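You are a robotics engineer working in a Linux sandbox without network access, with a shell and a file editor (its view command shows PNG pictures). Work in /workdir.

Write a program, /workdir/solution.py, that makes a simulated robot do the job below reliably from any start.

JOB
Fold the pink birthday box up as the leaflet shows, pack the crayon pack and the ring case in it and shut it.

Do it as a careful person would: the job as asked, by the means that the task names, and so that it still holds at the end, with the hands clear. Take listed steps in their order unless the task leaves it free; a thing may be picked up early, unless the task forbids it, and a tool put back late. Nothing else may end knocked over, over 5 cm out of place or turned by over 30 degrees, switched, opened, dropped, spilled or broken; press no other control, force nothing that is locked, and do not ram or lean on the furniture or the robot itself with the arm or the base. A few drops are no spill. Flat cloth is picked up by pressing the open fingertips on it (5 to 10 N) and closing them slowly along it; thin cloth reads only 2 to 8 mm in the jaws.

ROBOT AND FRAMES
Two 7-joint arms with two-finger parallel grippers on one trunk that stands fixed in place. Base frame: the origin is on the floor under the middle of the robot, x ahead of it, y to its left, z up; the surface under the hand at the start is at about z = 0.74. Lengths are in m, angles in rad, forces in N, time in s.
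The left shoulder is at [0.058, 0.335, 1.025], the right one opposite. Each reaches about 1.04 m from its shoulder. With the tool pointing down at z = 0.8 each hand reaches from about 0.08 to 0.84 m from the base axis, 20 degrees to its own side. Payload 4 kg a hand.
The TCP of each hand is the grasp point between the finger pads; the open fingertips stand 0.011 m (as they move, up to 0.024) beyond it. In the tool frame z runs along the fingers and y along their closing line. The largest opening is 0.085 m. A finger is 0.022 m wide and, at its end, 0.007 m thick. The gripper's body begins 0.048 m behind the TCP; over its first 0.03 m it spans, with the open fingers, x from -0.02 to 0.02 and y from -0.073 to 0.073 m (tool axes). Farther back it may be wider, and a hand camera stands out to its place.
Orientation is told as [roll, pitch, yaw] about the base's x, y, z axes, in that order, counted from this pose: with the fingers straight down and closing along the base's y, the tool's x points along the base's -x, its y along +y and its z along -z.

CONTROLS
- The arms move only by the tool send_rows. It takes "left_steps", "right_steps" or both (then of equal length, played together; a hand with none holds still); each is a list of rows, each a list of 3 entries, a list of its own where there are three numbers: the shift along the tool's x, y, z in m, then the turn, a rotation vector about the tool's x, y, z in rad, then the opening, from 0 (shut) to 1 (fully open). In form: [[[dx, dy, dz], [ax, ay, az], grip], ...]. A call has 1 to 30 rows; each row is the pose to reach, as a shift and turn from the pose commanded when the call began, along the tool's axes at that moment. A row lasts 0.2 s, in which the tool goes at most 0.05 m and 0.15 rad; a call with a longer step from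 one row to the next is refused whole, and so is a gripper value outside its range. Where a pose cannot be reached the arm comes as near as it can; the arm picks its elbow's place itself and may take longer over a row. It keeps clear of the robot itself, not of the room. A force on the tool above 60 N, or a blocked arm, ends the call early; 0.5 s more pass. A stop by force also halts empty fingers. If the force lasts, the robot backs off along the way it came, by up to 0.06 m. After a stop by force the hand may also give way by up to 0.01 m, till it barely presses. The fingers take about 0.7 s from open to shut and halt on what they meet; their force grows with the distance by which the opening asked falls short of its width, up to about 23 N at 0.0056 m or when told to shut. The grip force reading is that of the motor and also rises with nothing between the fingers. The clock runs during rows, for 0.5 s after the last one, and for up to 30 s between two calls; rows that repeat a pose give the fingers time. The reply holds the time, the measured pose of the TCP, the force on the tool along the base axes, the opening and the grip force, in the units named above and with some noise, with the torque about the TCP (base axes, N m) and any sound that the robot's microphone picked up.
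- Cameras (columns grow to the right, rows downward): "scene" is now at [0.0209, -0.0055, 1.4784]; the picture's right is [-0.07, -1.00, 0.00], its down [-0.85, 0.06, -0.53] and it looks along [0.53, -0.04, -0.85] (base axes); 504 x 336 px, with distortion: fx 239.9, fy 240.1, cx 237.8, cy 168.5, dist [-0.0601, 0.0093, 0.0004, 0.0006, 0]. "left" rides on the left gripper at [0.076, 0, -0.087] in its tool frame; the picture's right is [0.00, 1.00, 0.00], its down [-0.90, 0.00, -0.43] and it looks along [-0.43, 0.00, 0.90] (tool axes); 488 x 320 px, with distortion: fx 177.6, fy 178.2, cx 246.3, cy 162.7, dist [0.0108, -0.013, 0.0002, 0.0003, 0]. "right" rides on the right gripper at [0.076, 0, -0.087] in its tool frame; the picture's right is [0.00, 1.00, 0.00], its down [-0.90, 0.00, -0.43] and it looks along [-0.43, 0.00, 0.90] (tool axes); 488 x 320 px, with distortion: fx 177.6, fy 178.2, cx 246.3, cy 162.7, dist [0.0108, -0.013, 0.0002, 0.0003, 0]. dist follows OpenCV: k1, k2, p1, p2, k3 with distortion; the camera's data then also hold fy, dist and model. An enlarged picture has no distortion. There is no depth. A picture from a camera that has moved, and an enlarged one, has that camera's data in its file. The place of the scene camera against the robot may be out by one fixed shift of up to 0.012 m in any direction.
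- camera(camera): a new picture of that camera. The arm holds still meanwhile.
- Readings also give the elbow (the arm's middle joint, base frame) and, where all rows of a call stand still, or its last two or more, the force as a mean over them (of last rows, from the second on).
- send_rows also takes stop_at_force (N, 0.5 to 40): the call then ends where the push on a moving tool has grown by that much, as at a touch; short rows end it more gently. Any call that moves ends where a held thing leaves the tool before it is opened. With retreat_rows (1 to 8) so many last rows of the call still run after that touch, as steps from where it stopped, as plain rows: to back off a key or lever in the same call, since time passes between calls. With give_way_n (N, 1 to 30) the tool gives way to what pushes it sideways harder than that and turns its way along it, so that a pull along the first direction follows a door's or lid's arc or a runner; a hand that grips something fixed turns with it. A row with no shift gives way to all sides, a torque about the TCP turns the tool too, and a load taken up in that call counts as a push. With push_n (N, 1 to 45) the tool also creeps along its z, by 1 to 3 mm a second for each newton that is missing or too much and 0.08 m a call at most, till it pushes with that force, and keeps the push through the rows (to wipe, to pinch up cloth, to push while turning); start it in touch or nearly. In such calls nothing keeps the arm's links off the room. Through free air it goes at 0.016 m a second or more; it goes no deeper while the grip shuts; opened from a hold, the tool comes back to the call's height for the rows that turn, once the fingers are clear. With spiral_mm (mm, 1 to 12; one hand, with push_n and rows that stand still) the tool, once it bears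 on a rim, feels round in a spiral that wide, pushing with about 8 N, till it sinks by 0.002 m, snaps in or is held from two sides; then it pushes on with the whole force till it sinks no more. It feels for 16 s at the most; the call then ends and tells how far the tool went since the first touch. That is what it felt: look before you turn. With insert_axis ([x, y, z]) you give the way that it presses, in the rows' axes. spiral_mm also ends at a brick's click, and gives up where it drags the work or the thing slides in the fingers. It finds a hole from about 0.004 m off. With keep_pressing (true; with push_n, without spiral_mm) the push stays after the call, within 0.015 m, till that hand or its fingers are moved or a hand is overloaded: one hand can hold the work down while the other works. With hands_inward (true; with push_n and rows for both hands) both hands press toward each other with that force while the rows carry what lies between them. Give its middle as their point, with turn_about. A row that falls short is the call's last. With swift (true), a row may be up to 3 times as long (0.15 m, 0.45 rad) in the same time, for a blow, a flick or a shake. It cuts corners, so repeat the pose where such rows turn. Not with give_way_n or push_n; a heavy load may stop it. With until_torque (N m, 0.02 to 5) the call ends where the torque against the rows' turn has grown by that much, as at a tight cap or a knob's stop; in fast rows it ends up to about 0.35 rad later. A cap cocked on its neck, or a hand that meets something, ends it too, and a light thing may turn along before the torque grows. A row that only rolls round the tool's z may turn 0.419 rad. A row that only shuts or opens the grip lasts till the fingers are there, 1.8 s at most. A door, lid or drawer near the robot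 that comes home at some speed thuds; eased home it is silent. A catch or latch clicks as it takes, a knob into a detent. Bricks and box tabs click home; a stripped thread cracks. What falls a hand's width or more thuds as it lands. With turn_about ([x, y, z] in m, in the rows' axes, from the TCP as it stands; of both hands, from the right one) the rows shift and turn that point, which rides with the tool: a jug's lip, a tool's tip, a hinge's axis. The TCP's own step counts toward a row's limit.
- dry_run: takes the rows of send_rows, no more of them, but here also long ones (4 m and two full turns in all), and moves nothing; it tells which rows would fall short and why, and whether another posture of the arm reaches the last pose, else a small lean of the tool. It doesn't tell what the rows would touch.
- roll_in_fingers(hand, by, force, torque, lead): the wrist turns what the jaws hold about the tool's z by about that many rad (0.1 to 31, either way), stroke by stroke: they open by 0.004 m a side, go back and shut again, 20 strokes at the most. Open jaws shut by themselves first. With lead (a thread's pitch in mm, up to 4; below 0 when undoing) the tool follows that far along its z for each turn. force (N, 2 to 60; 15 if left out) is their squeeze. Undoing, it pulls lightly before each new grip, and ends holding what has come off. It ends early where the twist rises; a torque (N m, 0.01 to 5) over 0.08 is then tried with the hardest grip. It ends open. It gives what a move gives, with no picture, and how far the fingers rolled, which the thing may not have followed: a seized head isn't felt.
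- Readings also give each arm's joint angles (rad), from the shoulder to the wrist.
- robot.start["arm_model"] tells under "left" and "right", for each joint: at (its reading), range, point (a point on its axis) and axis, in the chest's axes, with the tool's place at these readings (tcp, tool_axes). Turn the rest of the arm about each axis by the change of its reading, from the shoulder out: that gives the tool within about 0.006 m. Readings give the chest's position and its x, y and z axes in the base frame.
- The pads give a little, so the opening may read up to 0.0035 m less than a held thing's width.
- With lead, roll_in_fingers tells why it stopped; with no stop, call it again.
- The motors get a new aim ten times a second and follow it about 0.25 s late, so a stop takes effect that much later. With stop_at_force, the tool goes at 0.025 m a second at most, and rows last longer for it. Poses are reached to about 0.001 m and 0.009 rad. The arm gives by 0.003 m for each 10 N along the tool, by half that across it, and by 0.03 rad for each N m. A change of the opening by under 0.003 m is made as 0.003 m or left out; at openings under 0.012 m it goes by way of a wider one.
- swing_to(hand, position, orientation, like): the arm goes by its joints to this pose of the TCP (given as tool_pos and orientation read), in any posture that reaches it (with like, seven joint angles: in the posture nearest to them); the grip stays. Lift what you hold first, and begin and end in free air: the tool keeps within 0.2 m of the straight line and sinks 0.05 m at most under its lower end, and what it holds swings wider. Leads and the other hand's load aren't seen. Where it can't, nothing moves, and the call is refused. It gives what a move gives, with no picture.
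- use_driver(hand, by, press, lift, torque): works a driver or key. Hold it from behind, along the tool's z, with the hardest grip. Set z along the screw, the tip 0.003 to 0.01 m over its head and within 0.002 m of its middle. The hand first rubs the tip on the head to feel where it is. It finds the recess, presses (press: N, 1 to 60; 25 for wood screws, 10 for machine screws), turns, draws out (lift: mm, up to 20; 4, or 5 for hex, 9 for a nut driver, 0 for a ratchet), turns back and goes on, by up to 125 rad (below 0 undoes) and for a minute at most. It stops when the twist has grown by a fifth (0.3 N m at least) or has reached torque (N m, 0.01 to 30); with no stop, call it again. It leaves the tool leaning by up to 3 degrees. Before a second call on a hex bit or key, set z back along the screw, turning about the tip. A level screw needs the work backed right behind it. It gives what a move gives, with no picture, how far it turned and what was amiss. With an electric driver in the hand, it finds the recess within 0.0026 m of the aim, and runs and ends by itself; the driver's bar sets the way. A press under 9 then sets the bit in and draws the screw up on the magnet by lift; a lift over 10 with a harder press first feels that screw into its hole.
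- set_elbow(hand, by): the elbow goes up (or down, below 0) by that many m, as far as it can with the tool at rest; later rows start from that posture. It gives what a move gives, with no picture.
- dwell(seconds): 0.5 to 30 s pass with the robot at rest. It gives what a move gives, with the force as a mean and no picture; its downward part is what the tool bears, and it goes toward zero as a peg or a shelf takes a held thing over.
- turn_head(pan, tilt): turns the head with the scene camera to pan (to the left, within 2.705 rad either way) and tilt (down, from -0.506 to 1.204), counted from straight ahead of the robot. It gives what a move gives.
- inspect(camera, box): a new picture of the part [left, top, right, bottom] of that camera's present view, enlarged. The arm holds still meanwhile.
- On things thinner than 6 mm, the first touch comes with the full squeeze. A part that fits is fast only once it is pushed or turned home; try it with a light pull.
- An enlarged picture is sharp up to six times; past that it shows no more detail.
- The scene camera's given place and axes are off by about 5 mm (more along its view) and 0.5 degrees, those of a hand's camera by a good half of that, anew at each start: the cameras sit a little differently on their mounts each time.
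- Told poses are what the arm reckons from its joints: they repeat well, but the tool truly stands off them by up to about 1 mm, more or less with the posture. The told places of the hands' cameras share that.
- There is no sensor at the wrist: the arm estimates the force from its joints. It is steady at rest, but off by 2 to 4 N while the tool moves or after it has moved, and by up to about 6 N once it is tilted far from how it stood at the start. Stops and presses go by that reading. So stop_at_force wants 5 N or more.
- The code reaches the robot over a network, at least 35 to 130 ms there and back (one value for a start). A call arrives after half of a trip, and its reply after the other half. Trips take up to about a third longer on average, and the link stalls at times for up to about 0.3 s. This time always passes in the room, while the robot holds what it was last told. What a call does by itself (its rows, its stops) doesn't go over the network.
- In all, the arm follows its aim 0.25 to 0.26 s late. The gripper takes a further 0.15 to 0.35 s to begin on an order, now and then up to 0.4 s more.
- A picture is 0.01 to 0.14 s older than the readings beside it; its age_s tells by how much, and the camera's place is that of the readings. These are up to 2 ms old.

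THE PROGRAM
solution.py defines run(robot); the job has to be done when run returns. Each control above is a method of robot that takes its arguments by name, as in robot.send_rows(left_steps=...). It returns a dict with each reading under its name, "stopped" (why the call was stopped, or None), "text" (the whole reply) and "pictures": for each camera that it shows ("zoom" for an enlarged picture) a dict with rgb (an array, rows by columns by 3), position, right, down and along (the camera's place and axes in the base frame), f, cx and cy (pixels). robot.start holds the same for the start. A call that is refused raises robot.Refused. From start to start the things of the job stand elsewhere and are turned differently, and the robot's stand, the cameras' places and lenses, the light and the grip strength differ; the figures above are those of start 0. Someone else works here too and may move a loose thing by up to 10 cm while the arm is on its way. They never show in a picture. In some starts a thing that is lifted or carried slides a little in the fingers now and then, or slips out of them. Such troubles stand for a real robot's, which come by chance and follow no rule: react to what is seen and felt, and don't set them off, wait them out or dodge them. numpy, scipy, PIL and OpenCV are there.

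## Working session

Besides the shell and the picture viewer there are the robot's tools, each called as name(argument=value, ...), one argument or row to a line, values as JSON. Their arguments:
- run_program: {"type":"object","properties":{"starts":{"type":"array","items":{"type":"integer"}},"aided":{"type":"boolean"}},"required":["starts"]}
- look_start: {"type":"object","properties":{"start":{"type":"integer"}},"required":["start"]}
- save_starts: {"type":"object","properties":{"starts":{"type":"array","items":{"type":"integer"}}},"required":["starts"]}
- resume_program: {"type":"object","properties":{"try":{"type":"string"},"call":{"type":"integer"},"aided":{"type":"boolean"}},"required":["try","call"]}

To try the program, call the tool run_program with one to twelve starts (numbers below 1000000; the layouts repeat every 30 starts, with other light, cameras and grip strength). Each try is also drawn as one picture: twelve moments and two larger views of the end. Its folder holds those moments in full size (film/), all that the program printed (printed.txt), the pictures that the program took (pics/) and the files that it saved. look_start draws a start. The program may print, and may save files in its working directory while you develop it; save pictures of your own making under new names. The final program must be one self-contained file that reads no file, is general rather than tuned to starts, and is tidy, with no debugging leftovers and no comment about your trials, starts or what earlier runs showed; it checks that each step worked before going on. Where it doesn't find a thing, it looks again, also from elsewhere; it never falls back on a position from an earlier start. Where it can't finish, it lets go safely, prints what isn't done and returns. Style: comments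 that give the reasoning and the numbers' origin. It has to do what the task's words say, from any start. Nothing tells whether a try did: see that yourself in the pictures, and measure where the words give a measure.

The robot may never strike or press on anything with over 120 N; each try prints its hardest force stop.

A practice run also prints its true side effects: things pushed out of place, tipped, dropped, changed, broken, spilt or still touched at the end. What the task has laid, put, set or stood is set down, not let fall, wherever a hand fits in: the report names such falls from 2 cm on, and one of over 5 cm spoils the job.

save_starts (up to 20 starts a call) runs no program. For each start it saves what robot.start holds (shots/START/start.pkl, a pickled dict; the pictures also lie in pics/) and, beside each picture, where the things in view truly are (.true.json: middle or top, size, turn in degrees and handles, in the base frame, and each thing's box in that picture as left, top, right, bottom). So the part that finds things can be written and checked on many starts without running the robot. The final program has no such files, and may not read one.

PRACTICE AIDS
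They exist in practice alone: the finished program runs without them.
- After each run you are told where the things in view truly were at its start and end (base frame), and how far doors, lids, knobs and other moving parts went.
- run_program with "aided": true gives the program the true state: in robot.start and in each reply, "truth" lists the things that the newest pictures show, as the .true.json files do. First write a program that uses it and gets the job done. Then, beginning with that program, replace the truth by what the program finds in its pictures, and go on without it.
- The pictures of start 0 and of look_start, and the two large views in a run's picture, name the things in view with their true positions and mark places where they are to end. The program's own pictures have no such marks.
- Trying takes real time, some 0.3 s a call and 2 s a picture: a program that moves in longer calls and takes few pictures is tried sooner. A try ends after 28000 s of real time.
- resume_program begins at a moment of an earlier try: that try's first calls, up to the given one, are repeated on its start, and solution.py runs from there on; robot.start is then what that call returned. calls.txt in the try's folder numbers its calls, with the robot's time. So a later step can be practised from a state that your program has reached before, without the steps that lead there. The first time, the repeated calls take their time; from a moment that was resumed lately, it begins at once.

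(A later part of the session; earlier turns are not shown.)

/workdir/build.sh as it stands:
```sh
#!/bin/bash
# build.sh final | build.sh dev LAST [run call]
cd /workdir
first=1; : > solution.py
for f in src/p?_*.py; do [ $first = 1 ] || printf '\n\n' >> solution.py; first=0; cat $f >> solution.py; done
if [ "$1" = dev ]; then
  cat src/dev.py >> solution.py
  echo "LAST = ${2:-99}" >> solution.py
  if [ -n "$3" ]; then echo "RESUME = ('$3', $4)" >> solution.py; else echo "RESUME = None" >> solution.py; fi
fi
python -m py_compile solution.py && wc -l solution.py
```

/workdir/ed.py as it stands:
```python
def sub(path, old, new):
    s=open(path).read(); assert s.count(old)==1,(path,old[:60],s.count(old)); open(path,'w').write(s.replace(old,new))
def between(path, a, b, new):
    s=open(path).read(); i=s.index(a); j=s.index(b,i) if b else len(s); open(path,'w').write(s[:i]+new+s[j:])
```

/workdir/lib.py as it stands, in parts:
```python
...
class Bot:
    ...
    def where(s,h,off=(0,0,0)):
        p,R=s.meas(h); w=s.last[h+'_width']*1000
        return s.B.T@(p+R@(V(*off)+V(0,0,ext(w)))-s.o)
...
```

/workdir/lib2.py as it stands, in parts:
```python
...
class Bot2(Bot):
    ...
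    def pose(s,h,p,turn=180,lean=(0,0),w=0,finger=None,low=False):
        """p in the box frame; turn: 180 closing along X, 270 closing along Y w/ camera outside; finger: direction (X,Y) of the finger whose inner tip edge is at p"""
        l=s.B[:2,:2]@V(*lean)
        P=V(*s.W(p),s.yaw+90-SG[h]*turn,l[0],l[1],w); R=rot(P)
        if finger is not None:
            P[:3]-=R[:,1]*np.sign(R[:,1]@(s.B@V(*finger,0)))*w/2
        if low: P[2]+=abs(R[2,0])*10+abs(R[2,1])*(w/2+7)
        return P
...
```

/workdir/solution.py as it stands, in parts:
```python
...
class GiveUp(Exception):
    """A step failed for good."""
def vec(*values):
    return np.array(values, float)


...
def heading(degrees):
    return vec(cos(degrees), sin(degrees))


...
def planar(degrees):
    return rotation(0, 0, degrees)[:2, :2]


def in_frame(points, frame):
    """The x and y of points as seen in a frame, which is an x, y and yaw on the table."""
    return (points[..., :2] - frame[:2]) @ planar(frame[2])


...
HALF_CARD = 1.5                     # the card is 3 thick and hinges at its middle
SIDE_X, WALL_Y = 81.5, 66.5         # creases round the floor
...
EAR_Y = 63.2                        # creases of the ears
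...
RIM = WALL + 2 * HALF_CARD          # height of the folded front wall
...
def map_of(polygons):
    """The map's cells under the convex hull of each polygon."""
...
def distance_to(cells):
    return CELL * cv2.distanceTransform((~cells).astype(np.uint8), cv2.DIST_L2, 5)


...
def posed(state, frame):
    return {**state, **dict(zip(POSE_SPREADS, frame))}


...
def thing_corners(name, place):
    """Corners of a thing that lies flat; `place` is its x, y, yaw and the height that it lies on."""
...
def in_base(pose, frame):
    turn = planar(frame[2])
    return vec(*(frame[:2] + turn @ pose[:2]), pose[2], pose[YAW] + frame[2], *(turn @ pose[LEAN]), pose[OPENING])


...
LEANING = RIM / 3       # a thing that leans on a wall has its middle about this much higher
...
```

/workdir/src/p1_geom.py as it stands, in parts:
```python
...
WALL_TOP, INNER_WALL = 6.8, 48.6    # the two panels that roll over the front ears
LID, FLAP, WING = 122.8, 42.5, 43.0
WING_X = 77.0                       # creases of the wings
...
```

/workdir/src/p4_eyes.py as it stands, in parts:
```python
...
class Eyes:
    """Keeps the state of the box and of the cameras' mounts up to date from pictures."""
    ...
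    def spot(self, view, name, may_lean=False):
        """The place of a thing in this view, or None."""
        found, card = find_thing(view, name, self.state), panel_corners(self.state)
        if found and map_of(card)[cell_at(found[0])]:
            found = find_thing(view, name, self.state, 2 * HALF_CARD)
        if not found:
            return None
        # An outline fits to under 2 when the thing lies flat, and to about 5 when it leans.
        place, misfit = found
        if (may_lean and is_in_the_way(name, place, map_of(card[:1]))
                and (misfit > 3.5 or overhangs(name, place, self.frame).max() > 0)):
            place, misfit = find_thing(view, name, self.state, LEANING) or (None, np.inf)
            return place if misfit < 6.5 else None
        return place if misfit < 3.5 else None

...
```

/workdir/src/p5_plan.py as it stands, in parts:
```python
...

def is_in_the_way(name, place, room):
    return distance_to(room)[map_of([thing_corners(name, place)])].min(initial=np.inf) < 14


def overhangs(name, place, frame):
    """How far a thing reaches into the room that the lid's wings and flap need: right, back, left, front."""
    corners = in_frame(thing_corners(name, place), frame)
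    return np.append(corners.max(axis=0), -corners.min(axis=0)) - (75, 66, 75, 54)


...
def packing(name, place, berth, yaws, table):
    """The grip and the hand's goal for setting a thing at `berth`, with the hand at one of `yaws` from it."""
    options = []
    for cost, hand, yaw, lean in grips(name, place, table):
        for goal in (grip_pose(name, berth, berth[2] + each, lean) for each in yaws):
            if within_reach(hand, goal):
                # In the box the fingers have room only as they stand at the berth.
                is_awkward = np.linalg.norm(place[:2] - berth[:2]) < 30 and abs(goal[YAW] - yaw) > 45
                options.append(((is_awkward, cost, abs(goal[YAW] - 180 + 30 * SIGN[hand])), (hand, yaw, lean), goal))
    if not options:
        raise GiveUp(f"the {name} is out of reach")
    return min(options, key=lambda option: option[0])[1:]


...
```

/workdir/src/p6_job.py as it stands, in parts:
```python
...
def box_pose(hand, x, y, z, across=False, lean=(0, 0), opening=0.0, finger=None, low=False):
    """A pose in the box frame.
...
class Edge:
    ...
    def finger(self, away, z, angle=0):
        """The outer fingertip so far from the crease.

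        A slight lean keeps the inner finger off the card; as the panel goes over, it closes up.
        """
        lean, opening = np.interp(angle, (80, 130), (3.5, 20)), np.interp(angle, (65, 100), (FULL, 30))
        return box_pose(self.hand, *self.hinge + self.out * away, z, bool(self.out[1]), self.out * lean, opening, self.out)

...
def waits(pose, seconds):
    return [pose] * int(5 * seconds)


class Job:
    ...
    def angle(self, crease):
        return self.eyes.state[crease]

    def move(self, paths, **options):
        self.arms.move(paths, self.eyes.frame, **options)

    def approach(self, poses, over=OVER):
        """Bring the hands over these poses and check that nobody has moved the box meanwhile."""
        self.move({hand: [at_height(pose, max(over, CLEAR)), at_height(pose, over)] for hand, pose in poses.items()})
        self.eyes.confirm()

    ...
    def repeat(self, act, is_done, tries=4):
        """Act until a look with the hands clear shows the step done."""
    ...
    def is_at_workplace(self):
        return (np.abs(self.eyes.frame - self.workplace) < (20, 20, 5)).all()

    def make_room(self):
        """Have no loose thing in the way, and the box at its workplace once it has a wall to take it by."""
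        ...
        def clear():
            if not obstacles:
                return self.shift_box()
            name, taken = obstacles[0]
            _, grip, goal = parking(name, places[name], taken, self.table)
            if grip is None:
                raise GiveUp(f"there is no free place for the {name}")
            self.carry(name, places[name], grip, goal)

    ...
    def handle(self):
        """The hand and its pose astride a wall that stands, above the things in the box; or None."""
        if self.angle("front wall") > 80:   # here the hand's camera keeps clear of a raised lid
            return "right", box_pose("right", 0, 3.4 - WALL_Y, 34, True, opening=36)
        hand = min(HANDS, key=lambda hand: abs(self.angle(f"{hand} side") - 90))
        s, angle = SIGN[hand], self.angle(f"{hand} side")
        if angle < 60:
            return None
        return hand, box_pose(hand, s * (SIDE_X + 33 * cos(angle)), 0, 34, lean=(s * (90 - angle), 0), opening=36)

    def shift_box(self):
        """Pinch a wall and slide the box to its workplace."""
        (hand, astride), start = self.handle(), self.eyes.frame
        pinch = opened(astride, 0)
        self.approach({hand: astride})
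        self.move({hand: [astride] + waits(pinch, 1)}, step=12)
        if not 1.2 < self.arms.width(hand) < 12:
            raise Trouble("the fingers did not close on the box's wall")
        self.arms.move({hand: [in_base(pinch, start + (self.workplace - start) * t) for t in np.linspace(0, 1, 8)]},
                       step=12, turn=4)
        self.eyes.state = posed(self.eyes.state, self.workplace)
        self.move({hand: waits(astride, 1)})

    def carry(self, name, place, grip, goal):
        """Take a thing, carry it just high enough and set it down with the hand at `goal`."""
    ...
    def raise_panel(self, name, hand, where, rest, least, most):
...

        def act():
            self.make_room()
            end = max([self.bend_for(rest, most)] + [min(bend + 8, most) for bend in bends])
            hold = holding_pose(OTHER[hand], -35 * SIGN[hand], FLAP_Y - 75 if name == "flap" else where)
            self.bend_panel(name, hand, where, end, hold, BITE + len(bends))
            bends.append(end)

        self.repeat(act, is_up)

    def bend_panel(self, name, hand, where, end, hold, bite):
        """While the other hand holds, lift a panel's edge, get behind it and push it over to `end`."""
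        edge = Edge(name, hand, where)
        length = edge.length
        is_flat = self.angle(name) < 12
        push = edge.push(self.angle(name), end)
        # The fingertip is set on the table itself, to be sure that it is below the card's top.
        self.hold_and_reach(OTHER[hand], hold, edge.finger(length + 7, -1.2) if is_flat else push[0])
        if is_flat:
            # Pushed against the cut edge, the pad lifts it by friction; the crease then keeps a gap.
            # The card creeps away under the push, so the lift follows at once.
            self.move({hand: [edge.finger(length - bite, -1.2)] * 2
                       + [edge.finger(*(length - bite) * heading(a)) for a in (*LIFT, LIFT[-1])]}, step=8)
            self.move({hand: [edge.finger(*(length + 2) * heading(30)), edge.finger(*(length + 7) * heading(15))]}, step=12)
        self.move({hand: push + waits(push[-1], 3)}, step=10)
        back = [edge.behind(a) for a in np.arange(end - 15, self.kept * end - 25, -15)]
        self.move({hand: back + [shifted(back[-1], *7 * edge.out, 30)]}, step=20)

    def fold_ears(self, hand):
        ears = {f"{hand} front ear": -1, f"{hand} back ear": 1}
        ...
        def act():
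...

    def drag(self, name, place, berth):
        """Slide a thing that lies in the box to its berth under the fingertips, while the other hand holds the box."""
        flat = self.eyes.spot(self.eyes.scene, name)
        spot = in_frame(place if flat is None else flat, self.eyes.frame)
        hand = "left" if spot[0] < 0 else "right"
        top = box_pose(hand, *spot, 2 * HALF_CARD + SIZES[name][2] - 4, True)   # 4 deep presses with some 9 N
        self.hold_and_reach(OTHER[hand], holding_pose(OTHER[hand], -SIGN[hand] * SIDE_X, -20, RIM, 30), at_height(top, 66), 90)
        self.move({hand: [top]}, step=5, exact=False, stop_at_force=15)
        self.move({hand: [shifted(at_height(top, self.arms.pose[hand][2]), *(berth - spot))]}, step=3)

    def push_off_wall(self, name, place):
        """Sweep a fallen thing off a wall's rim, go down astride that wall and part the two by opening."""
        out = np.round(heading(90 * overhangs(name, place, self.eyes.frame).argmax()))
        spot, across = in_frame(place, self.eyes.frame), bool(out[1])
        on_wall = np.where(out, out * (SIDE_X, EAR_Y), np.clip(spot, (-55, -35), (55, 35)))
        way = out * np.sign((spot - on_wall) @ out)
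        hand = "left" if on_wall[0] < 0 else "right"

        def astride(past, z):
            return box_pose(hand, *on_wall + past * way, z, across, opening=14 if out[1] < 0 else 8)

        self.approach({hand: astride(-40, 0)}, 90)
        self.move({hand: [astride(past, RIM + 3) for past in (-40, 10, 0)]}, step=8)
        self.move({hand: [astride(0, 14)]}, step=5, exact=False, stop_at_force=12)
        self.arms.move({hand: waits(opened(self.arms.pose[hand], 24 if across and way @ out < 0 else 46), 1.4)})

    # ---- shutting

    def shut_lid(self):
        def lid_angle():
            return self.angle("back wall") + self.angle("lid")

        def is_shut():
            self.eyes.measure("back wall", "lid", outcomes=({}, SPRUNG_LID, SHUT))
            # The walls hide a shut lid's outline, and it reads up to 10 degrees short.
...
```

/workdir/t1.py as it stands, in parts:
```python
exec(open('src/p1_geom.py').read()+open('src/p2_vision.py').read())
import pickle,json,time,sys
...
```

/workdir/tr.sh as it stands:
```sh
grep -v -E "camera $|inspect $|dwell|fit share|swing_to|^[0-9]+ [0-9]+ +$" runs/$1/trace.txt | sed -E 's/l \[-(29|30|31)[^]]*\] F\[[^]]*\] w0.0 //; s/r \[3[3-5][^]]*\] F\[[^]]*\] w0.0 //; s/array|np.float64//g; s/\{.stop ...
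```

```bash
cd /workdir; python - <<'E'
from ed import sub, between
p='src/p6_job.py'
between(p,'''    def push_off_wall(self''','''    # ---- shutting''','''    def push_off_wall(self, name, place):
        """Sweep a fallen thing off a wall's rim, go down astride that wall and push it away with one finger."""
        out = np.round(heading(90 * overhangs(name, place, self.eyes.frame).argmax()))
        spot, across = in_frame(place, self.eyes.frame), bool(out[1])
        on_wall = np.where(out, out * (SIDE_X, EAR_Y), np.clip(spot, (-55, -35), (55, 35)))
        way = out * np.sign((spot - on_wall) @ out)
        hand, gap = "left" if on_wall[0] < 0 else "right", 14 if out[1] < 0 else 8
        push = 45 if way @ out > 0 else 4 if across else 16     # inside, only about as far as its berth

        def astride(past, z, wider=0):
            return box_pose(hand, *on_wall + (past + wider / 2) * way, z, across, opening=gap + wider)

        self.approach({hand: astride(-40, 0)}, 90)
        self.move({hand: [astride(past, RIM + 3) for past in (-40, 10, 0)]}, step=8)
        self.move({hand: [astride(0, 14)]}, step=5, exact=False, stop_at_force=12)
        self.move({hand: waits(astride(0, self.arms.pose[hand][2], push), 1)}, step=4)

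''')
sub('src/p5_plan.py','''def is_in_the_way(name, place, room):
    return distance_to(room)[map_of([thing_corners(name, place)])].min(initial=np.inf) < 14
''','''def gap_to(cells, name, place):
    return distance_to(cells)[map_of([thing_corners(name, place)])].min(initial=np.inf)


def is_in_the_way(name, place, room):
    return gap_to(room, name, place) < 14
''')
sub('src/p4_eyes.py','''        if (may_lean and is_in_the_way(name, place, map_of(card[:1]))
''','''        if (may_lean and gap_to(map_of(card[:1]), name, place) < 26     # the room that an open finger needs
''')
E
./build.sh dev 11 061_start116 231; cat >> solution.py <<'E'
_find = Eyes.find
Eyes.find = lambda self, name, may_lean=False: _find(self, name, True)
E
```

```text
1792 solution.py
```

resume_program(
  try="065_start116",
  call=257,
  aided=true,
)

```text
start 116: the program ran to its end; ended at 644 s after 104 calls; force stops 0; side effects: crayon pack was let fall 3 cm into its place; picture: runs/072_start116/film.png
truly, at the start (base frame, m): pink birthday box middle [0.537, 0.014, 0.742], turned -95.0 degrees; crayon pack middle [0.508, -0.294, 0.748], turned 164.0 degrees; pink birthday box inside top [0.538, 0.013, 0.743], turned -95.0 degrees; ring case middle [0.579, 0.247, 0.753], turned 128.0 degrees; pink birthday box right side middle [0.527, -0.093, 0.742], turned to -0.0 degrees (shut 90.0, open 0.0); pink birthday box right front ear middle [0.435, -0.085, 0.742], turned to -0.0 degrees (shut 90.0, open 0.0); pink birthday box right back ear middle [0.619, -0.101, 0.742], turned to -0.0 degrees (shut 90.0, open 0.0); pink birthday box left front ear middle [0.454, 0.128, 0.742], turned to -0.0 degrees (shut 90.0, open 0.0); pink birthday box left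 side middle [0.546, 0.12, 0.742], turned to -0.0 degrees (shut 90.0, open 0.0); pink birthday box left back ear middle [0.638, 0.112, 0.742], turned to -0.0 degrees (shut 90.0, open 0.0); pink birthday box right lid wing middle [0.71, -0.098, 0.742], turned to -0.0 degrees (shut 90.0, open 0.0); pink birthday box front wall middle [0.445, 0.022, 0.742], turned to -0.1 degrees (shut 90.0, open 0.0); pink birthday box wall top middle [0.416, 0.024, 0.742], turned to -0.0 degrees (shut 90.0, open 0.0); pink birthday box back wall middle [0.629, 0.005, 0.742], turned to -0.0 degrees (shut 90.0, open 0.0); pink birthday box inner wall middle [0.388, 0.027, 0.742], turned to 0.0 degrees (shut 90.0, open 0.0); pink birthday box lid middle [0.715, -0.002, 0.742], turned to 0.1 degrees (shut 90.0, open 0.0)
truly, at the end (base frame, m): pink birthday box middle [0.432, 0.012, 0.741], turned -118.0 degrees; crayon pack middle [0.439, -0.152, 0.748], turned -162.0 degrees; pink birthday box inside top [0.433, 0.011, 0.743], turned -118.0 degrees; ring case middle [0.579, 0.247, 0.753], turned 128.0 degrees; pink birthday box left front ear middle [0.401, 0.088, 0.768], turned to 89.6 degrees (shut 90.0, open 0.0); pink birthday box right lid wing middle [0.557, -0.14, 0.76], turned to 97.7 degrees (shut 90.0, open 0.0); pink birthday box left side middle [0.47, 0.084, 0.767], turned to 88.8 degrees (shut 90.0, open 0.0); pink birthday box right side middle [0.393, -0.061, 0.767], turned to 88.8 degrees (shut 90.0, open 0.0); pink birthday box right back ear middle [0.464, -0.067, 0.768], turned to 84.8 degrees (shut 90.0, open 0.0); pink birthday box wall top middle [0.376, 0.042, 0.793], turned to 79.4 degrees (shut 90.0, open 0.0); pink birthday box front wall middle [0.373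, 0.043, 0.767], turned to 89.5 degrees (shut 90.0, open 0.0); pink birthday box inner wall middle [0.379, 0.04, 0.769], turned to 99.7 degrees (shut 90.0, open 0.0); pink birthday box left back ear middle [0.516, 0.027, 0.768], turned to 82.3 degrees (shut 90.0, open 0.0); screen frame middle [0.75, 0.445, 0.748], turned -10.0 degrees; pink birthday box lid middle [0.59, -0.073, 0.742], turned to -0.0 degrees (shut 90.0, open 0.0); pink birthday box back wall middle [0.513, -0.032, 0.742], turned to 0.0 degrees (shut 90.0, open 0.0)
truly, parts that move: pink birthday box right side turns from 90 (shut) to 0 (open) degrees: -0 at the start, -0 to 88.8 on the way, 88.8 at the end; pink birthday box right front ear turns from 90 (shut) to 0 (open) degrees: -0 at the start, -0 to 89.6 on the way, 89.6 at the end; pink birthday box right back ear turns from 90 (shut) to 0 (open) degrees: -0 at the start, -0 to 84.9 on the way, 84.8 at the end; pink birthday box left front ear turns from 90 (shut) to 0 (open) degrees: -0 at the start, -0 to 89.6 on the way, 89.6 at the end; pink birthday box left side turns from 90 (shut) to 0 (open) degrees: -0 at the start, -0 to 88.8 on the way, 88.8 at the end; pink birthday box left back ear turns from 90 (shut) to 0 (open) degrees: -0 at the start, -0 to 82.3 on the way, 82.3 at the end; pink birthday box right lid wing turns from 90 (shut) to 0 (open) degrees: -0 at the start, -0 to 97.8 on the way, 97.7 at the end; pink birthday box front wall turns from 90 (shut) to 0 (open) degrees: -0.1 at the start, -0.1 to 89.5 on the way, 89.5 at the end
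  ! 239 : " in row 10 (right hand): the force on the tool changed by as much as was asked; the commanded pose now lies
FAILED 232 packing the crayon pack GiveUp('it did not take')
k0.52
```

```bash
cd /workdir; bash tr.sh 072_start116 | grep -E "@|DROP|STOP|==|thing" | sed -n 1,30p
```

```text
232 0 camera b@[ 433.   14.  742. -119.    0.] cp@[ 446. -110.  768.  167.   60.] rc@[579. 247. 753. 128.   0.] lfe=90 rw=98 ls=89
== 10 packing the crayon pack
    thing scene crayon pack (([ 461., -109.,  172.,    0.]), (5.5)) err [15.4  0.6  5. ]
    thing scene crayon pack (([ 451., -106.,  172.,   18.]), (5.5)) err [4.5 3.5 4.6]
239 493  r [82. 34. 18.] F[ 2.  1. -1.] w8.0 b@[ 434.   16.  741. -119.    0.] cp@[ 443. -116.  750.  177.    2.] STOP
240 496  r [105.  35.  14.] F[-0.  0. -1.] w52.8 cp@[ 441. -132.  750. -174.    2.] 
    thing scene crayon pack (([ 445., -131.,    6.,    0.]), (0.9)) err [ 3.9  0.7 -0.2]
    thing scene crayon pack (([ 434., -128.,    6.,   18.]), (1.0)) err [-6.5  4.1 -0.3]
250 512  r [104.  35.  12.] F[-2. -1.  2.] w53.2 cp@[ 439. -147.  748. -165.    0.] 
    thing scene crayon pack (([ 443., -146.,   15.,    0.]), (0.9)) err [3.6 0.7 0.4]
    thing scene crayon pack (([ 432., -142.,   15.,   18.]), (1.0)) err [-6.8  4.5  0.3]
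    thing scene crayon pack (([ 443., -147.,   17.,    0.]), (0.9)) err [3.7 0.1 1.9]
    thing scene crayon pack (([ 432., -143.,   17.,   18.]), (1.0)) err [-6.7  4.   1.8]
270 544  r [104.  36.  12.] F[-1. -0.  2.] w53.2 b@[ 433.   14.  741. -118.    0.] 
    thing scene crayon pack (([ 442., -148.,   17.,    0.]), (1.0)) err [4.2 0.4 1.5]
    thing scene crayon pack (([ 432., -144.,   17.,   18.]), (1.2)) err [-6.2  4.3  1. ]
280 560  r [104.  35.  11.] F[-1. -0.  2.] w52.8 b@[ 432.   12.  741. -118.    0.] cp@[ 438. -149.  748. -164.    0.] 
    thing scene crayon pack (([ 442., -149.,   18.,    0.]), (0.9)) err [4.  0.3 2.3]
    thing scene crayon pack (([ 432., -145.,   18.,   18.]), (1.0)) err [-6.4  4.2  2.3]
290 576  r [105.  35.  11.] F[-0. -1. -0.] w53.2 cp@[ 439. -152.  748. -162.    0.] 
    thing scene crayon pack (([ 443., -151.,   18.,    0.]), (1.0)) err [3.8 1.2 0.3]
    thing scene crayon pack (([ 432., -147.,   18.,   18.]), (1.1)) err [-6.6  5.1  0.2]
    thing scene crayon pack (([ 443., -151.,   18.,    0.]), (1.0)) err [3.8 1.2 0.3]
    thing scene crayon pack (([ 432., -147.,   18.,   18.]), (1.1)) err [-6.6  5.1  0.2]
    thing scene crayon pack (([ 443., -151.,   18.,    0.]), (1.0)) err [3.8 1.1 0.1]
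    thing scene crayon pack (([ 432., -147.,   18.,   18.]), (1.1)) err [-6.6  5.1  0.1]
    thing scene crayon pack (([ 443., -151.,   19.,    0.]), (0.9)) err [3.9 0.7 1.2]
    thing scene crayon pack (([ 433., -147.,   19.,   18.]), (1.0)) err [-6.5  4.6  1.1]
    thing scene crayon pack (([ 443., -151.,   19.,    0.]), (0.9)) err [3.9 0.7 1.2]
    thing scene crayon pack (([ 433., -147.,   19.,   18.]), (1.0)) err [-6.4  4.6  1.1]
```

```bash
cd /workdir; python --version; python - <<'E'
from ed import sub, between
p='src/p6_job.py'
between(p,'''        def act():
            frame = self.eyes.frame
            is_inside''','''    def drag(self''','''        def act():
            frame = self.eyes.frame
            is_inside = (np.abs(in_frame(place, frame)) < (SIDE_X, WALL_Y)).all()
            leans = place[3] == LEANING
            goal = vec(*frame[:2] + planar(frame[2]) @ berth, frame[2], 2 * HALF_CARD)
            if leans and not is_inside:
                deeds.append("back off")
                away = frame[:2] - place[:2]
                self.shift_box(frame + (*45 * away / np.linalg.norm(away), 0))
            elif leans and deeds[-1] != "push":
                deeds.append("push")
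                self.push_off_wall(name, place)
            elif is_inside and (leans or overhangs(name, place, frame).max() > -9):     # no room for a finger
                deeds.append("drag")
                self.drag(name, place, berth)
            elif plan := packing(name, place, goal, yaws, self.table):
                deeds.append("take")
                self.carry(name, place, *plan)
                deeds.append("set")
            elif self.is_at_workplace():
                raise GiveUp(f"the {name} is out of reach")
            else:
                self.make_room()

        self.repeat(act, is_in, tries=10)
        self.loose.remove(name)

''')
between(p,'''    def push_off_wall(self''','''    # ---- shutting''','''    def push_off_wall(self, name, place):
        """Sweep a thing off a wall's rim into the box; then wedge a finger down between the two."""
        out = np.round(heading(90 * overhangs(name, place, self.eyes.frame).argmax()))
        on_wall = np.where(out, out * (SIDE_X, EAR_Y), np.clip(in_frame(place, self.eyes.frame), (-55, -35), (55, 35)))
        hand = "left" if on_wall[0] < 0 else "right"

        def astride(outside, z):
            return box_pose(hand, *on_wall + outside * out, z, bool(out[1]), opening=14)

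        self.approach({hand: astride(40, 0)}, 90)
        self.move({hand: [astride(outside, RIM + 3) for outside in (40, -10, 0)]}, step=8)
        self.move({hand: [astride(0, 14)]}, step=5, exact=False, stop_at_force=12)

''')
sub(p,'''    def shift_box(self):
        """Pinch a wall and slide the box to its workplace."""''','''    def shift_box(self, goal):
        """Pinch a wall and slide the box to another pose."""''')
sub(p,'''        self.arms.move({hand: [in_base(pinch, start + (self.workplace - start) * t) for t in np.linspace(0, 1, 8)]},
                       step=12, turn=4)
        self.eyes.state = posed(self.eyes.state, self.workplace)''','''        self.arms.move({hand: [in_base(pinch, start + (goal - start) * t) for t in np.linspace(0, 1, 8)]}, step=12, turn=4)
        self.eyes.state = posed(self.eyes.state, goal)''')
sub(p,'return self.shift_box()','return self.shift_box(self.workplace)')
p='src/p5_plan.py'
sub(p,'''    if not options:
        raise GiveUp(f"the {name} is out of reach")
    return min(options, key=lambda option: option[0])[1:]''','''    return min(options, key=lambda option: option[0])[1:] if options else None''')
sub(p,'''"""The grip and the hand's goal for setting a thing at `berth`, with the hand at one of `yaws` from it."""''','''"""The grip and the hand's goal for setting a thing at `berth`, the hand at one of `yaws` from it; or None."""''')
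E
./build.sh dev 13 061_start116 231; cat >> solution.py <<'E'
_find = Eyes.find
Eyes.find = lambda self, name, may_lean=False: _find(self, name, True)
E
```

```text
Python 3.13.15
1791 solution.py
```

resume_program(
  try="065_start116",
  call=257,
  aided=true,
)

```text
start 116: the program ran to its end; ended at 698 s after 108 calls; force stops 0; side effects: none; picture: runs/073_start116/film.png
truly, at the start (base frame, m): pink birthday box middle [0.537, 0.014, 0.742], turned -95.0 degrees; crayon pack middle [0.508, -0.294, 0.748], turned 164.0 degrees; pink birthday box inside top [0.538, 0.013, 0.743], turned -95.0 degrees; ring case middle [0.579, 0.247, 0.753], turned 128.0 degrees; pink birthday box right side middle [0.527, -0.093, 0.742], turned to -0.0 degrees (shut 90.0, open 0.0); pink birthday box right front ear middle [0.435, -0.085, 0.742], turned to -0.0 degrees (shut 90.0, open 0.0); pink birthday box right back ear middle [0.619, -0.101, 0.742], turned to -0.0 degrees (shut 90.0, open 0.0); pink birthday box left front ear middle [0.454, 0.128, 0.742], turned to -0.0 degrees (shut 90.0, open 0.0); pink birthday box left side middle [0.546, 0.12, 0.742], turned to -0.0 degrees (shut 90.0, open 0.0); pink birthday box left back ear middle [0.638, 0.112, 0.742], turned to -0.0 degrees (shut 90.0, open 0.0); pink birthday box right lid wing middle [0.71, -0.098, 0.742], turned to -0.0 degrees (shut 90.0, open 0.0); pink birthday box front wall middle [0.445, 0.022, 0.742], turned to -0.1 degrees (shut 90.0, open 0.0); pink birthday box wall top middle [0.416, 0.024, 0.742], turned to -0.0 degrees (shut 90.0, open 0.0); pink birthday box back wall middle [0.629, 0.005, 0.742], turned to -0.0 degrees (shut 90.0, open 0.0); pink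 birthday box inner wall middle [0.388, 0.027, 0.742], turned to 0.0 degrees (shut 90.0, open 0.0); pink birthday box lid middle [0.715, -0.002, 0.742], turned to 0.1 degrees (shut 90.0, open 0.0)
truly, at the end (base frame, m): pink birthday box middle [0.42, 0.01, 0.741], turned -117.0 degrees; crayon pack middle [0.413, -0.015, 0.751], turned 153.0 degrees; ring case middle [0.441, 0.039, 0.756], turned -119.0 degrees; pink birthday box left side middle [0.458, 0.083, 0.767], turned to 89.3 degrees (shut 90.0, open 0.0); pink birthday box left lid wing middle [0.457, 0.075, 0.773], turned to 98.6 degrees (shut 90.0, open 0.0); pink birthday box right side middle [0.383, -0.063, 0.767], turned to 89.3 degrees (shut 90.0, open 0.0); pink birthday box right lid wing middle [0.388, -0.059, 0.773], turned to 90.2 degrees (shut 90.0, open 0.0); pink birthday box right back ear middle [0.453, -0.066, 0.767], turned to 89.6 degrees (shut 90.0, open 0.0); pink birthday box wall top middle [0.364, 0.039, 0.794], turned to 72.9 degrees (shut 90.0, open 0.0); pink birthday box front wall middle [0.361, 0.041, 0.767], turned to 89.7 degrees (shut 90.0, open 0.0); pink birthday box inner wall middle [0.367, 0.038, 0.769], turned to 106.0 degrees (shut 90.0, open 0.0); pink birthday box lid flap middle [0.371, 0.036, 0.77], turned to 88.9 degrees (shut 90.0, open 0.0); pink birthday box lid middle [0.425, 0.008, 0.792], turned to 91.2 degrees (shut 90.0, open 0.0); pink birthday box left back ear middle [0.501, 0.029, 0.767], turned to 89.6 degrees (shut 90.0, open 0.0); pink birthday box back wall middle [0.48, -0.02, 0.767], turned to 89.3 degrees (shut 90.0, open 0.0); screen frame middle [0.75, 0.445, 0.748], turned -10.0 degrees
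truly, parts that move: pink birthday box right side turns from 90 (shut) to 0 (open) degrees: -0 at the start, -0 to 89.3 on the way, 89.3 at the end; pink birthday box right front ear turns from 90 (shut) to 0 (open) degrees: -0 at the start, -0 to 90 on the way, 89.6 at the end; pink birthday box right back ear turns from 90 (shut) to 0 (open) degrees: -0 at the start, -0 to 90.1 on the way, 89.6 at the end; pink birthday box left front ear turns from 90 (shut) to 0 (open) degrees: -0 at the start, -0 to 89.6 on the way, 89.6 at the end; pink birthday box left side turns from 90 (shut) to 0 (open) degrees: -0 at the start, -0 to 89.3 on the way, 89.3 at the end; pink birthday box left back ear turns from 90 (shut) to 0 (open) degrees: -0 at the start, -0 to 90.1 on the way, 89.6 at the end; pink birthday box right lid wing turns from 90 (shut) to 0 (open) degrees: -0 at the start, -0 to 97.8 on the way, 90.2 at the end; pink birthday box front wall turns from 90 (shut) to 0 (open) degrees: -0.1 at the start, -0.1 to 90.5 on the way, 89.7 at the end
232 lfe90 rw98 ls89 rs89 rbe85 wt74 fw90 iw105 lbe82 rfe90 lw99 f52|280|296 rw90 lbe90 l91 bw89 f89|k0.52
```

```bash
cd /workdir; bash tr.sh 073_start116 | grep -E "@|DROP|STOP|==" | sed -n 1,30p
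```

```text
232 0 camera b@[ 433.   14.  742. -119.    0.] cp@[ 446. -110.  768.  167.   60.] rc@[579. 247. 753. 128.   0.] lfe=90 rw=98 ls=89
== 10 packing the crayon pack
238 491  r [  1. -64.  33.] F[ 1. -1. -0.] w9.6 b@[ 435.   14.  742. -118.    0.] 
239 493  r [-35. -91.  32.] F[ 3.  2. -1.] w9.6 b@[ 429.   58.  742. -119.    0.] cp@[ 446.  -84.  750. -177.    2.] 
250 513  r [-38. -88.  34.] F[2. 0. 0.] w9.6 b@[ 427.  103.  742. -119.    0.] cp@[ 447.  -56.  750. -159.    2.] 
259 529  r [ -0. -63.  35.] F[ 2. -0.  1.] w9.6 b@[ 429.  102.  742. -119.    0.] 
260 531  r [-37. -88.  34.] F[ 1.  1. -1.] w9.6 b@[ 426.  147.  742. -119.    0.] cp@[ 448.  -49.  748. -155.    0.] 
271 549  r [160. 113.  15.] F[ 1. -0. -2.] w55.2 cp@[ 447.  -49.  750. -155.    0.] 
272 553  r [27.  3. 72.] F[ 1. -1. -0.] w55.2 cp@[416. 122. 816. 151.   0.] 
273 556  r [27.  4.  8.] F[0. 0. 1.] w55.2 cp@[417. 121. 752. 151.   0.] 
== 11 packing the ring case
289 579  l [-34.   4.  75.] F[-3. -0.  0.] w50.8 rc@[ 447.  174.  818. -121.    0.] 
290 582  l [-35.   3.  13.] F[-1. -1.  6.] w50.8 rc@[ 447.  174.  756. -121.    0.] 
== 12 shutting the lid
303 599  r [  1. -63.  35.] F[2. 0. 1.] w9.6 b@[ 428.  145.  742. -119.    0.] cp@[419. 120. 752. 151.   0.] rc@[ 449.  173.  756.
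304 603  r [124.  -3.  34.] F[-0. -0.  0.] w9.6 b@[ 421.    9.  742. -118.    0.] cp@[412. -17. 752. 152.   0.] rc@[ 441.   37.  7
319 642  l [-71. -63.  58.] F[-4. -1. 16.] w0.0 r [ 79. 107. 123.] F[4. 3. 1.] w2.7 b@[ 419.    9.  742. -119.    0.] cp@[410. -16
323 658  l [-71. -63.  58.] F[-4. -1. 16.] w0.0 r [-36. 114. 109.] F[2. 2. 0.] w0.0 cp@[412. -16. 752. 152.   0.] rbe=88 lbe=88 l=
327 670  l [ -30. -111.   81.] F[-0. -0. -0.] w0.0 r [-52.  60.  55.] F[ 4.  0. 16.] w0.0 b@[ 420.    9.  741. -117.    0.] 
331 684  l [-15. -32.  87.] F[-2. -0. -0.] w0.0 r [-53.  60.  54.] F[ 3.  3. 19.] w0.0 rc@[ 441.   39.  756. -119.    0.] 
```

```bash
cd /workdir; python - <<'E'
from ed import sub, between
p='src/p6_job.py'
sub(p,'''        if self.angle("front wall") > 80:   # here the hand's camera keeps clear of a raised lid''','''        if self.angle("back wall") > 15:    # here the hand's camera keeps clear of the raised lid''')
E
./build.sh final; python -m pyflakes solution.py 2>&1 | head; python - <<'E'
import re,ast
s=open('/workdir/solution.py').read()
t=ast.parse(s)
names=set()
for n in ast.walk(t):
    if isinstance(n,(ast.FunctionDef,ast.ClassDef)): names.add(n.name)
    if isinstance(n,ast.Name) and isinstance(n.ctx,ast.Store): names.add(n.id)
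    if isinstance(n,ast.Attribute) and isinstance(n.ctx,ast.Store): names.add(n.attr)
print([n for n in names if len(re.findall(r'\b'+n+r'\b',s))<2])
print([ (i+1,len(l)) for i,l in enumerate(s.splitlines()) if len(l)>125])
E
sed -n '/def handle/,/def carry/p' src/p6_job.py
```

```text
1689 solution.py
python3.13: No module named pyflakes
['WING']
[(1436, 126), (1448, 136), (1470, 130), (1555, 127)]
    def handle(self):
        """The hand and its pose astride a wall that stands, above the things in the box; or None."""
        if self.angle("back wall") > 15:    # here the hand's camera keeps clear of the raised lid
            return "right", box_pose("right", 0, 3.4 - WALL_Y, 34, True, opening=36)
        hand = min(HANDS, key=lambda hand: abs(self.angle(f"{hand} side") - 90))
        s, angle = SIGN[hand], self.angle(f"{hand} side")
        if angle < 60:
            return None
        return hand, box_pose(hand, s * (SIDE_X + 33 * cos(angle)), 0, 34, lean=(s * (90 - angle), 0), opening=36)

    def shift_box(self, goal):
        """Pinch a wall and slide the box to another pose."""
        (hand, astride), start = self.handle(), self.eyes.frame
        pinch = opened(astride, 0)
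        self.approach({hand: astride})
        self.move({hand: [astride] + waits(pinch, 1)}, step=12)
        if not 1.2 < self.arms.width(hand) < 12:
            raise Trouble("the fingers did not close on the box's wall")
        self.arms.move({hand: [in_base(pinch, start + (goal - start) * t) for t in np.linspace(0, 1, 8)]}, step=12, turn=4)
        self.eyes.state = posed(self.eyes.state, goal)
        self.move({hand: waits(astride, 1)})

    def carry(self, name, place, grip, goal):
```

```bash
cd /workdir; python - <<'E'
from ed import sub, between
sub('src/p1_geom.py','LID, FLAP, WING = 122.8, 42.5, 43.0','LID, FLAP = 122.8, 42.5')
E
awk 'length>120 {print FILENAME": "FNR": "$0}' src/p?_*.py
```

```text
src/p6_job.py: 64:         return box_pose(self.hand, *self.hinge + self.out * away, z, bool(self.out[1]), self.out * lean, opening, self.out)
src/p6_job.py: 69:             return self.finger(*(self.length - 11) * heading(angle) + HALF_CARD * vec(sin(angle), 1 - cos(angle)), angle)
src/p6_job.py: 216:         self.arms.move({hand: [in_base(pinch, start + (goal - start) * t) for t in np.linspace(0, 1, 8)]}, step=12, turn=4)
src/p6_job.py: 288:             self.move({hand: [edge.finger(*(length + 2) * heading(30)), edge.finger(*(length + 7) * heading(15))]}, step=12)
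src/p6_job.py: 327:             return box_pose(hand, *vec(s * (SIDE_X + 1), toward * EAR_Y) + 38 * along + (HALF_CARD + half + gap) * out, 17)
src/p6_job.py: 391:         work(*(near_finger(-126, 26, opening) for opening in np.linspace(FULL, 8, 14)), *waits(near_finger(-122.5, 26, 0), 1))
src/p6_job.py: 403:         work(*(near_finger(*inner_wall_point(a, 90 - a, 13 + a / 13), 0) for a in range(0, 91, 10)), *waits(near_finger(-63, 79, 0), 3))
src/p6_job.py: 425:             work(*(near_finger(*inner_wall_point(wall, 0, -WALL_TOP, HALF_CARD) - (0, 9), 70, 3.5) for wall in range(50, 91, 10)),
src/p6_job.py: 431:             work(*(back_of_far(*each) for each in ((50, 65, 26, 4), (70, 70, 26, 12), (85, 80, 26, 20), (90, 90, 30, 20))),
src/p6_job.py: 510:         self.hold_and_reach(OTHER[hand], holding_pose(OTHER[hand], -SIGN[hand] * SIDE_X, -20, RIM, 30), at_height(top, 66), 90)
src/p6_job.py: 563:             self.move({"right": tap + [shifted(pose, x=-90) for pose in tap[::-1]] + [shifted(tap[-1], x=-90)]}, step=15)
src/p6_job.py: 565:             self.move({"right": [behind(vec(190, 160), 0, 40), behind(vec(254, 140), 10, 0), behind(vec(249, 38), 18, 0)]})
src/p6_job.py: 584:             return box_pose("right", WING_X, *lid_point(wall, lid, 75, -above), lean=(0, 15 - wall - lid), opening=opening)
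src/p6_job.py: 611:         self.move({"left": [holding_pose("left", -70, -65, RIM + 8, 30), box_pose("left", -75, -120, 80, True, (-20, 0)),
```

```bash
cd /workdir && cat build.sh && wc -l src/*.py && awk 'length>120{print FILENAME": "FNR": "length}' src/p?_*.py
```

```text
#!/bin/bash
# build.sh final | build.sh dev LAST [run call]
cd /workdir
first=1; : > solution.py
for f in src/p?_*.py; do [ $first = 1 ] || printf '\n\n' >> solution.py; first=0; cat $f >> solution.py; done
if [ "$1" = dev ]; then
  cat src/dev.py >> solution.py
  echo "LAST = ${2:-99}" >> solution.py
  if [ -n "$3" ]; then echo "RESUME = ('$3', $4)" >> solution.py; else echo "RESUME = None" >> solution.py; fi
fi
python -m py_compile solution.py && wc -l solution.py
  100 src/dev.py
   15 src/drop.py
  168 src/p1_geom.py
  442 src/p2_vision.py
  175 src/p3_arms.py
  138 src/p4_eyes.py
  112 src/p5_plan.py
  644 src/p6_job.py
 1794 total
src/p6_job.py: 64: 123
src/p6_job.py: 69: 121
src/p6_job.py: 216: 123
src/p6_job.py: 288: 124
src/p6_job.py: 327: 123
src/p6_job.py: 391: 126
src/p6_job.py: 403: 136
src/p6_job.py: 425: 130
src/p6_job.py: 431: 123
src/p6_job.py: 510: 127
src/p6_job.py: 563: 121
src/p6_job.py: 565: 123
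src/p6_job.py: 584: 123
src/p6_job.py: 611: 121
```

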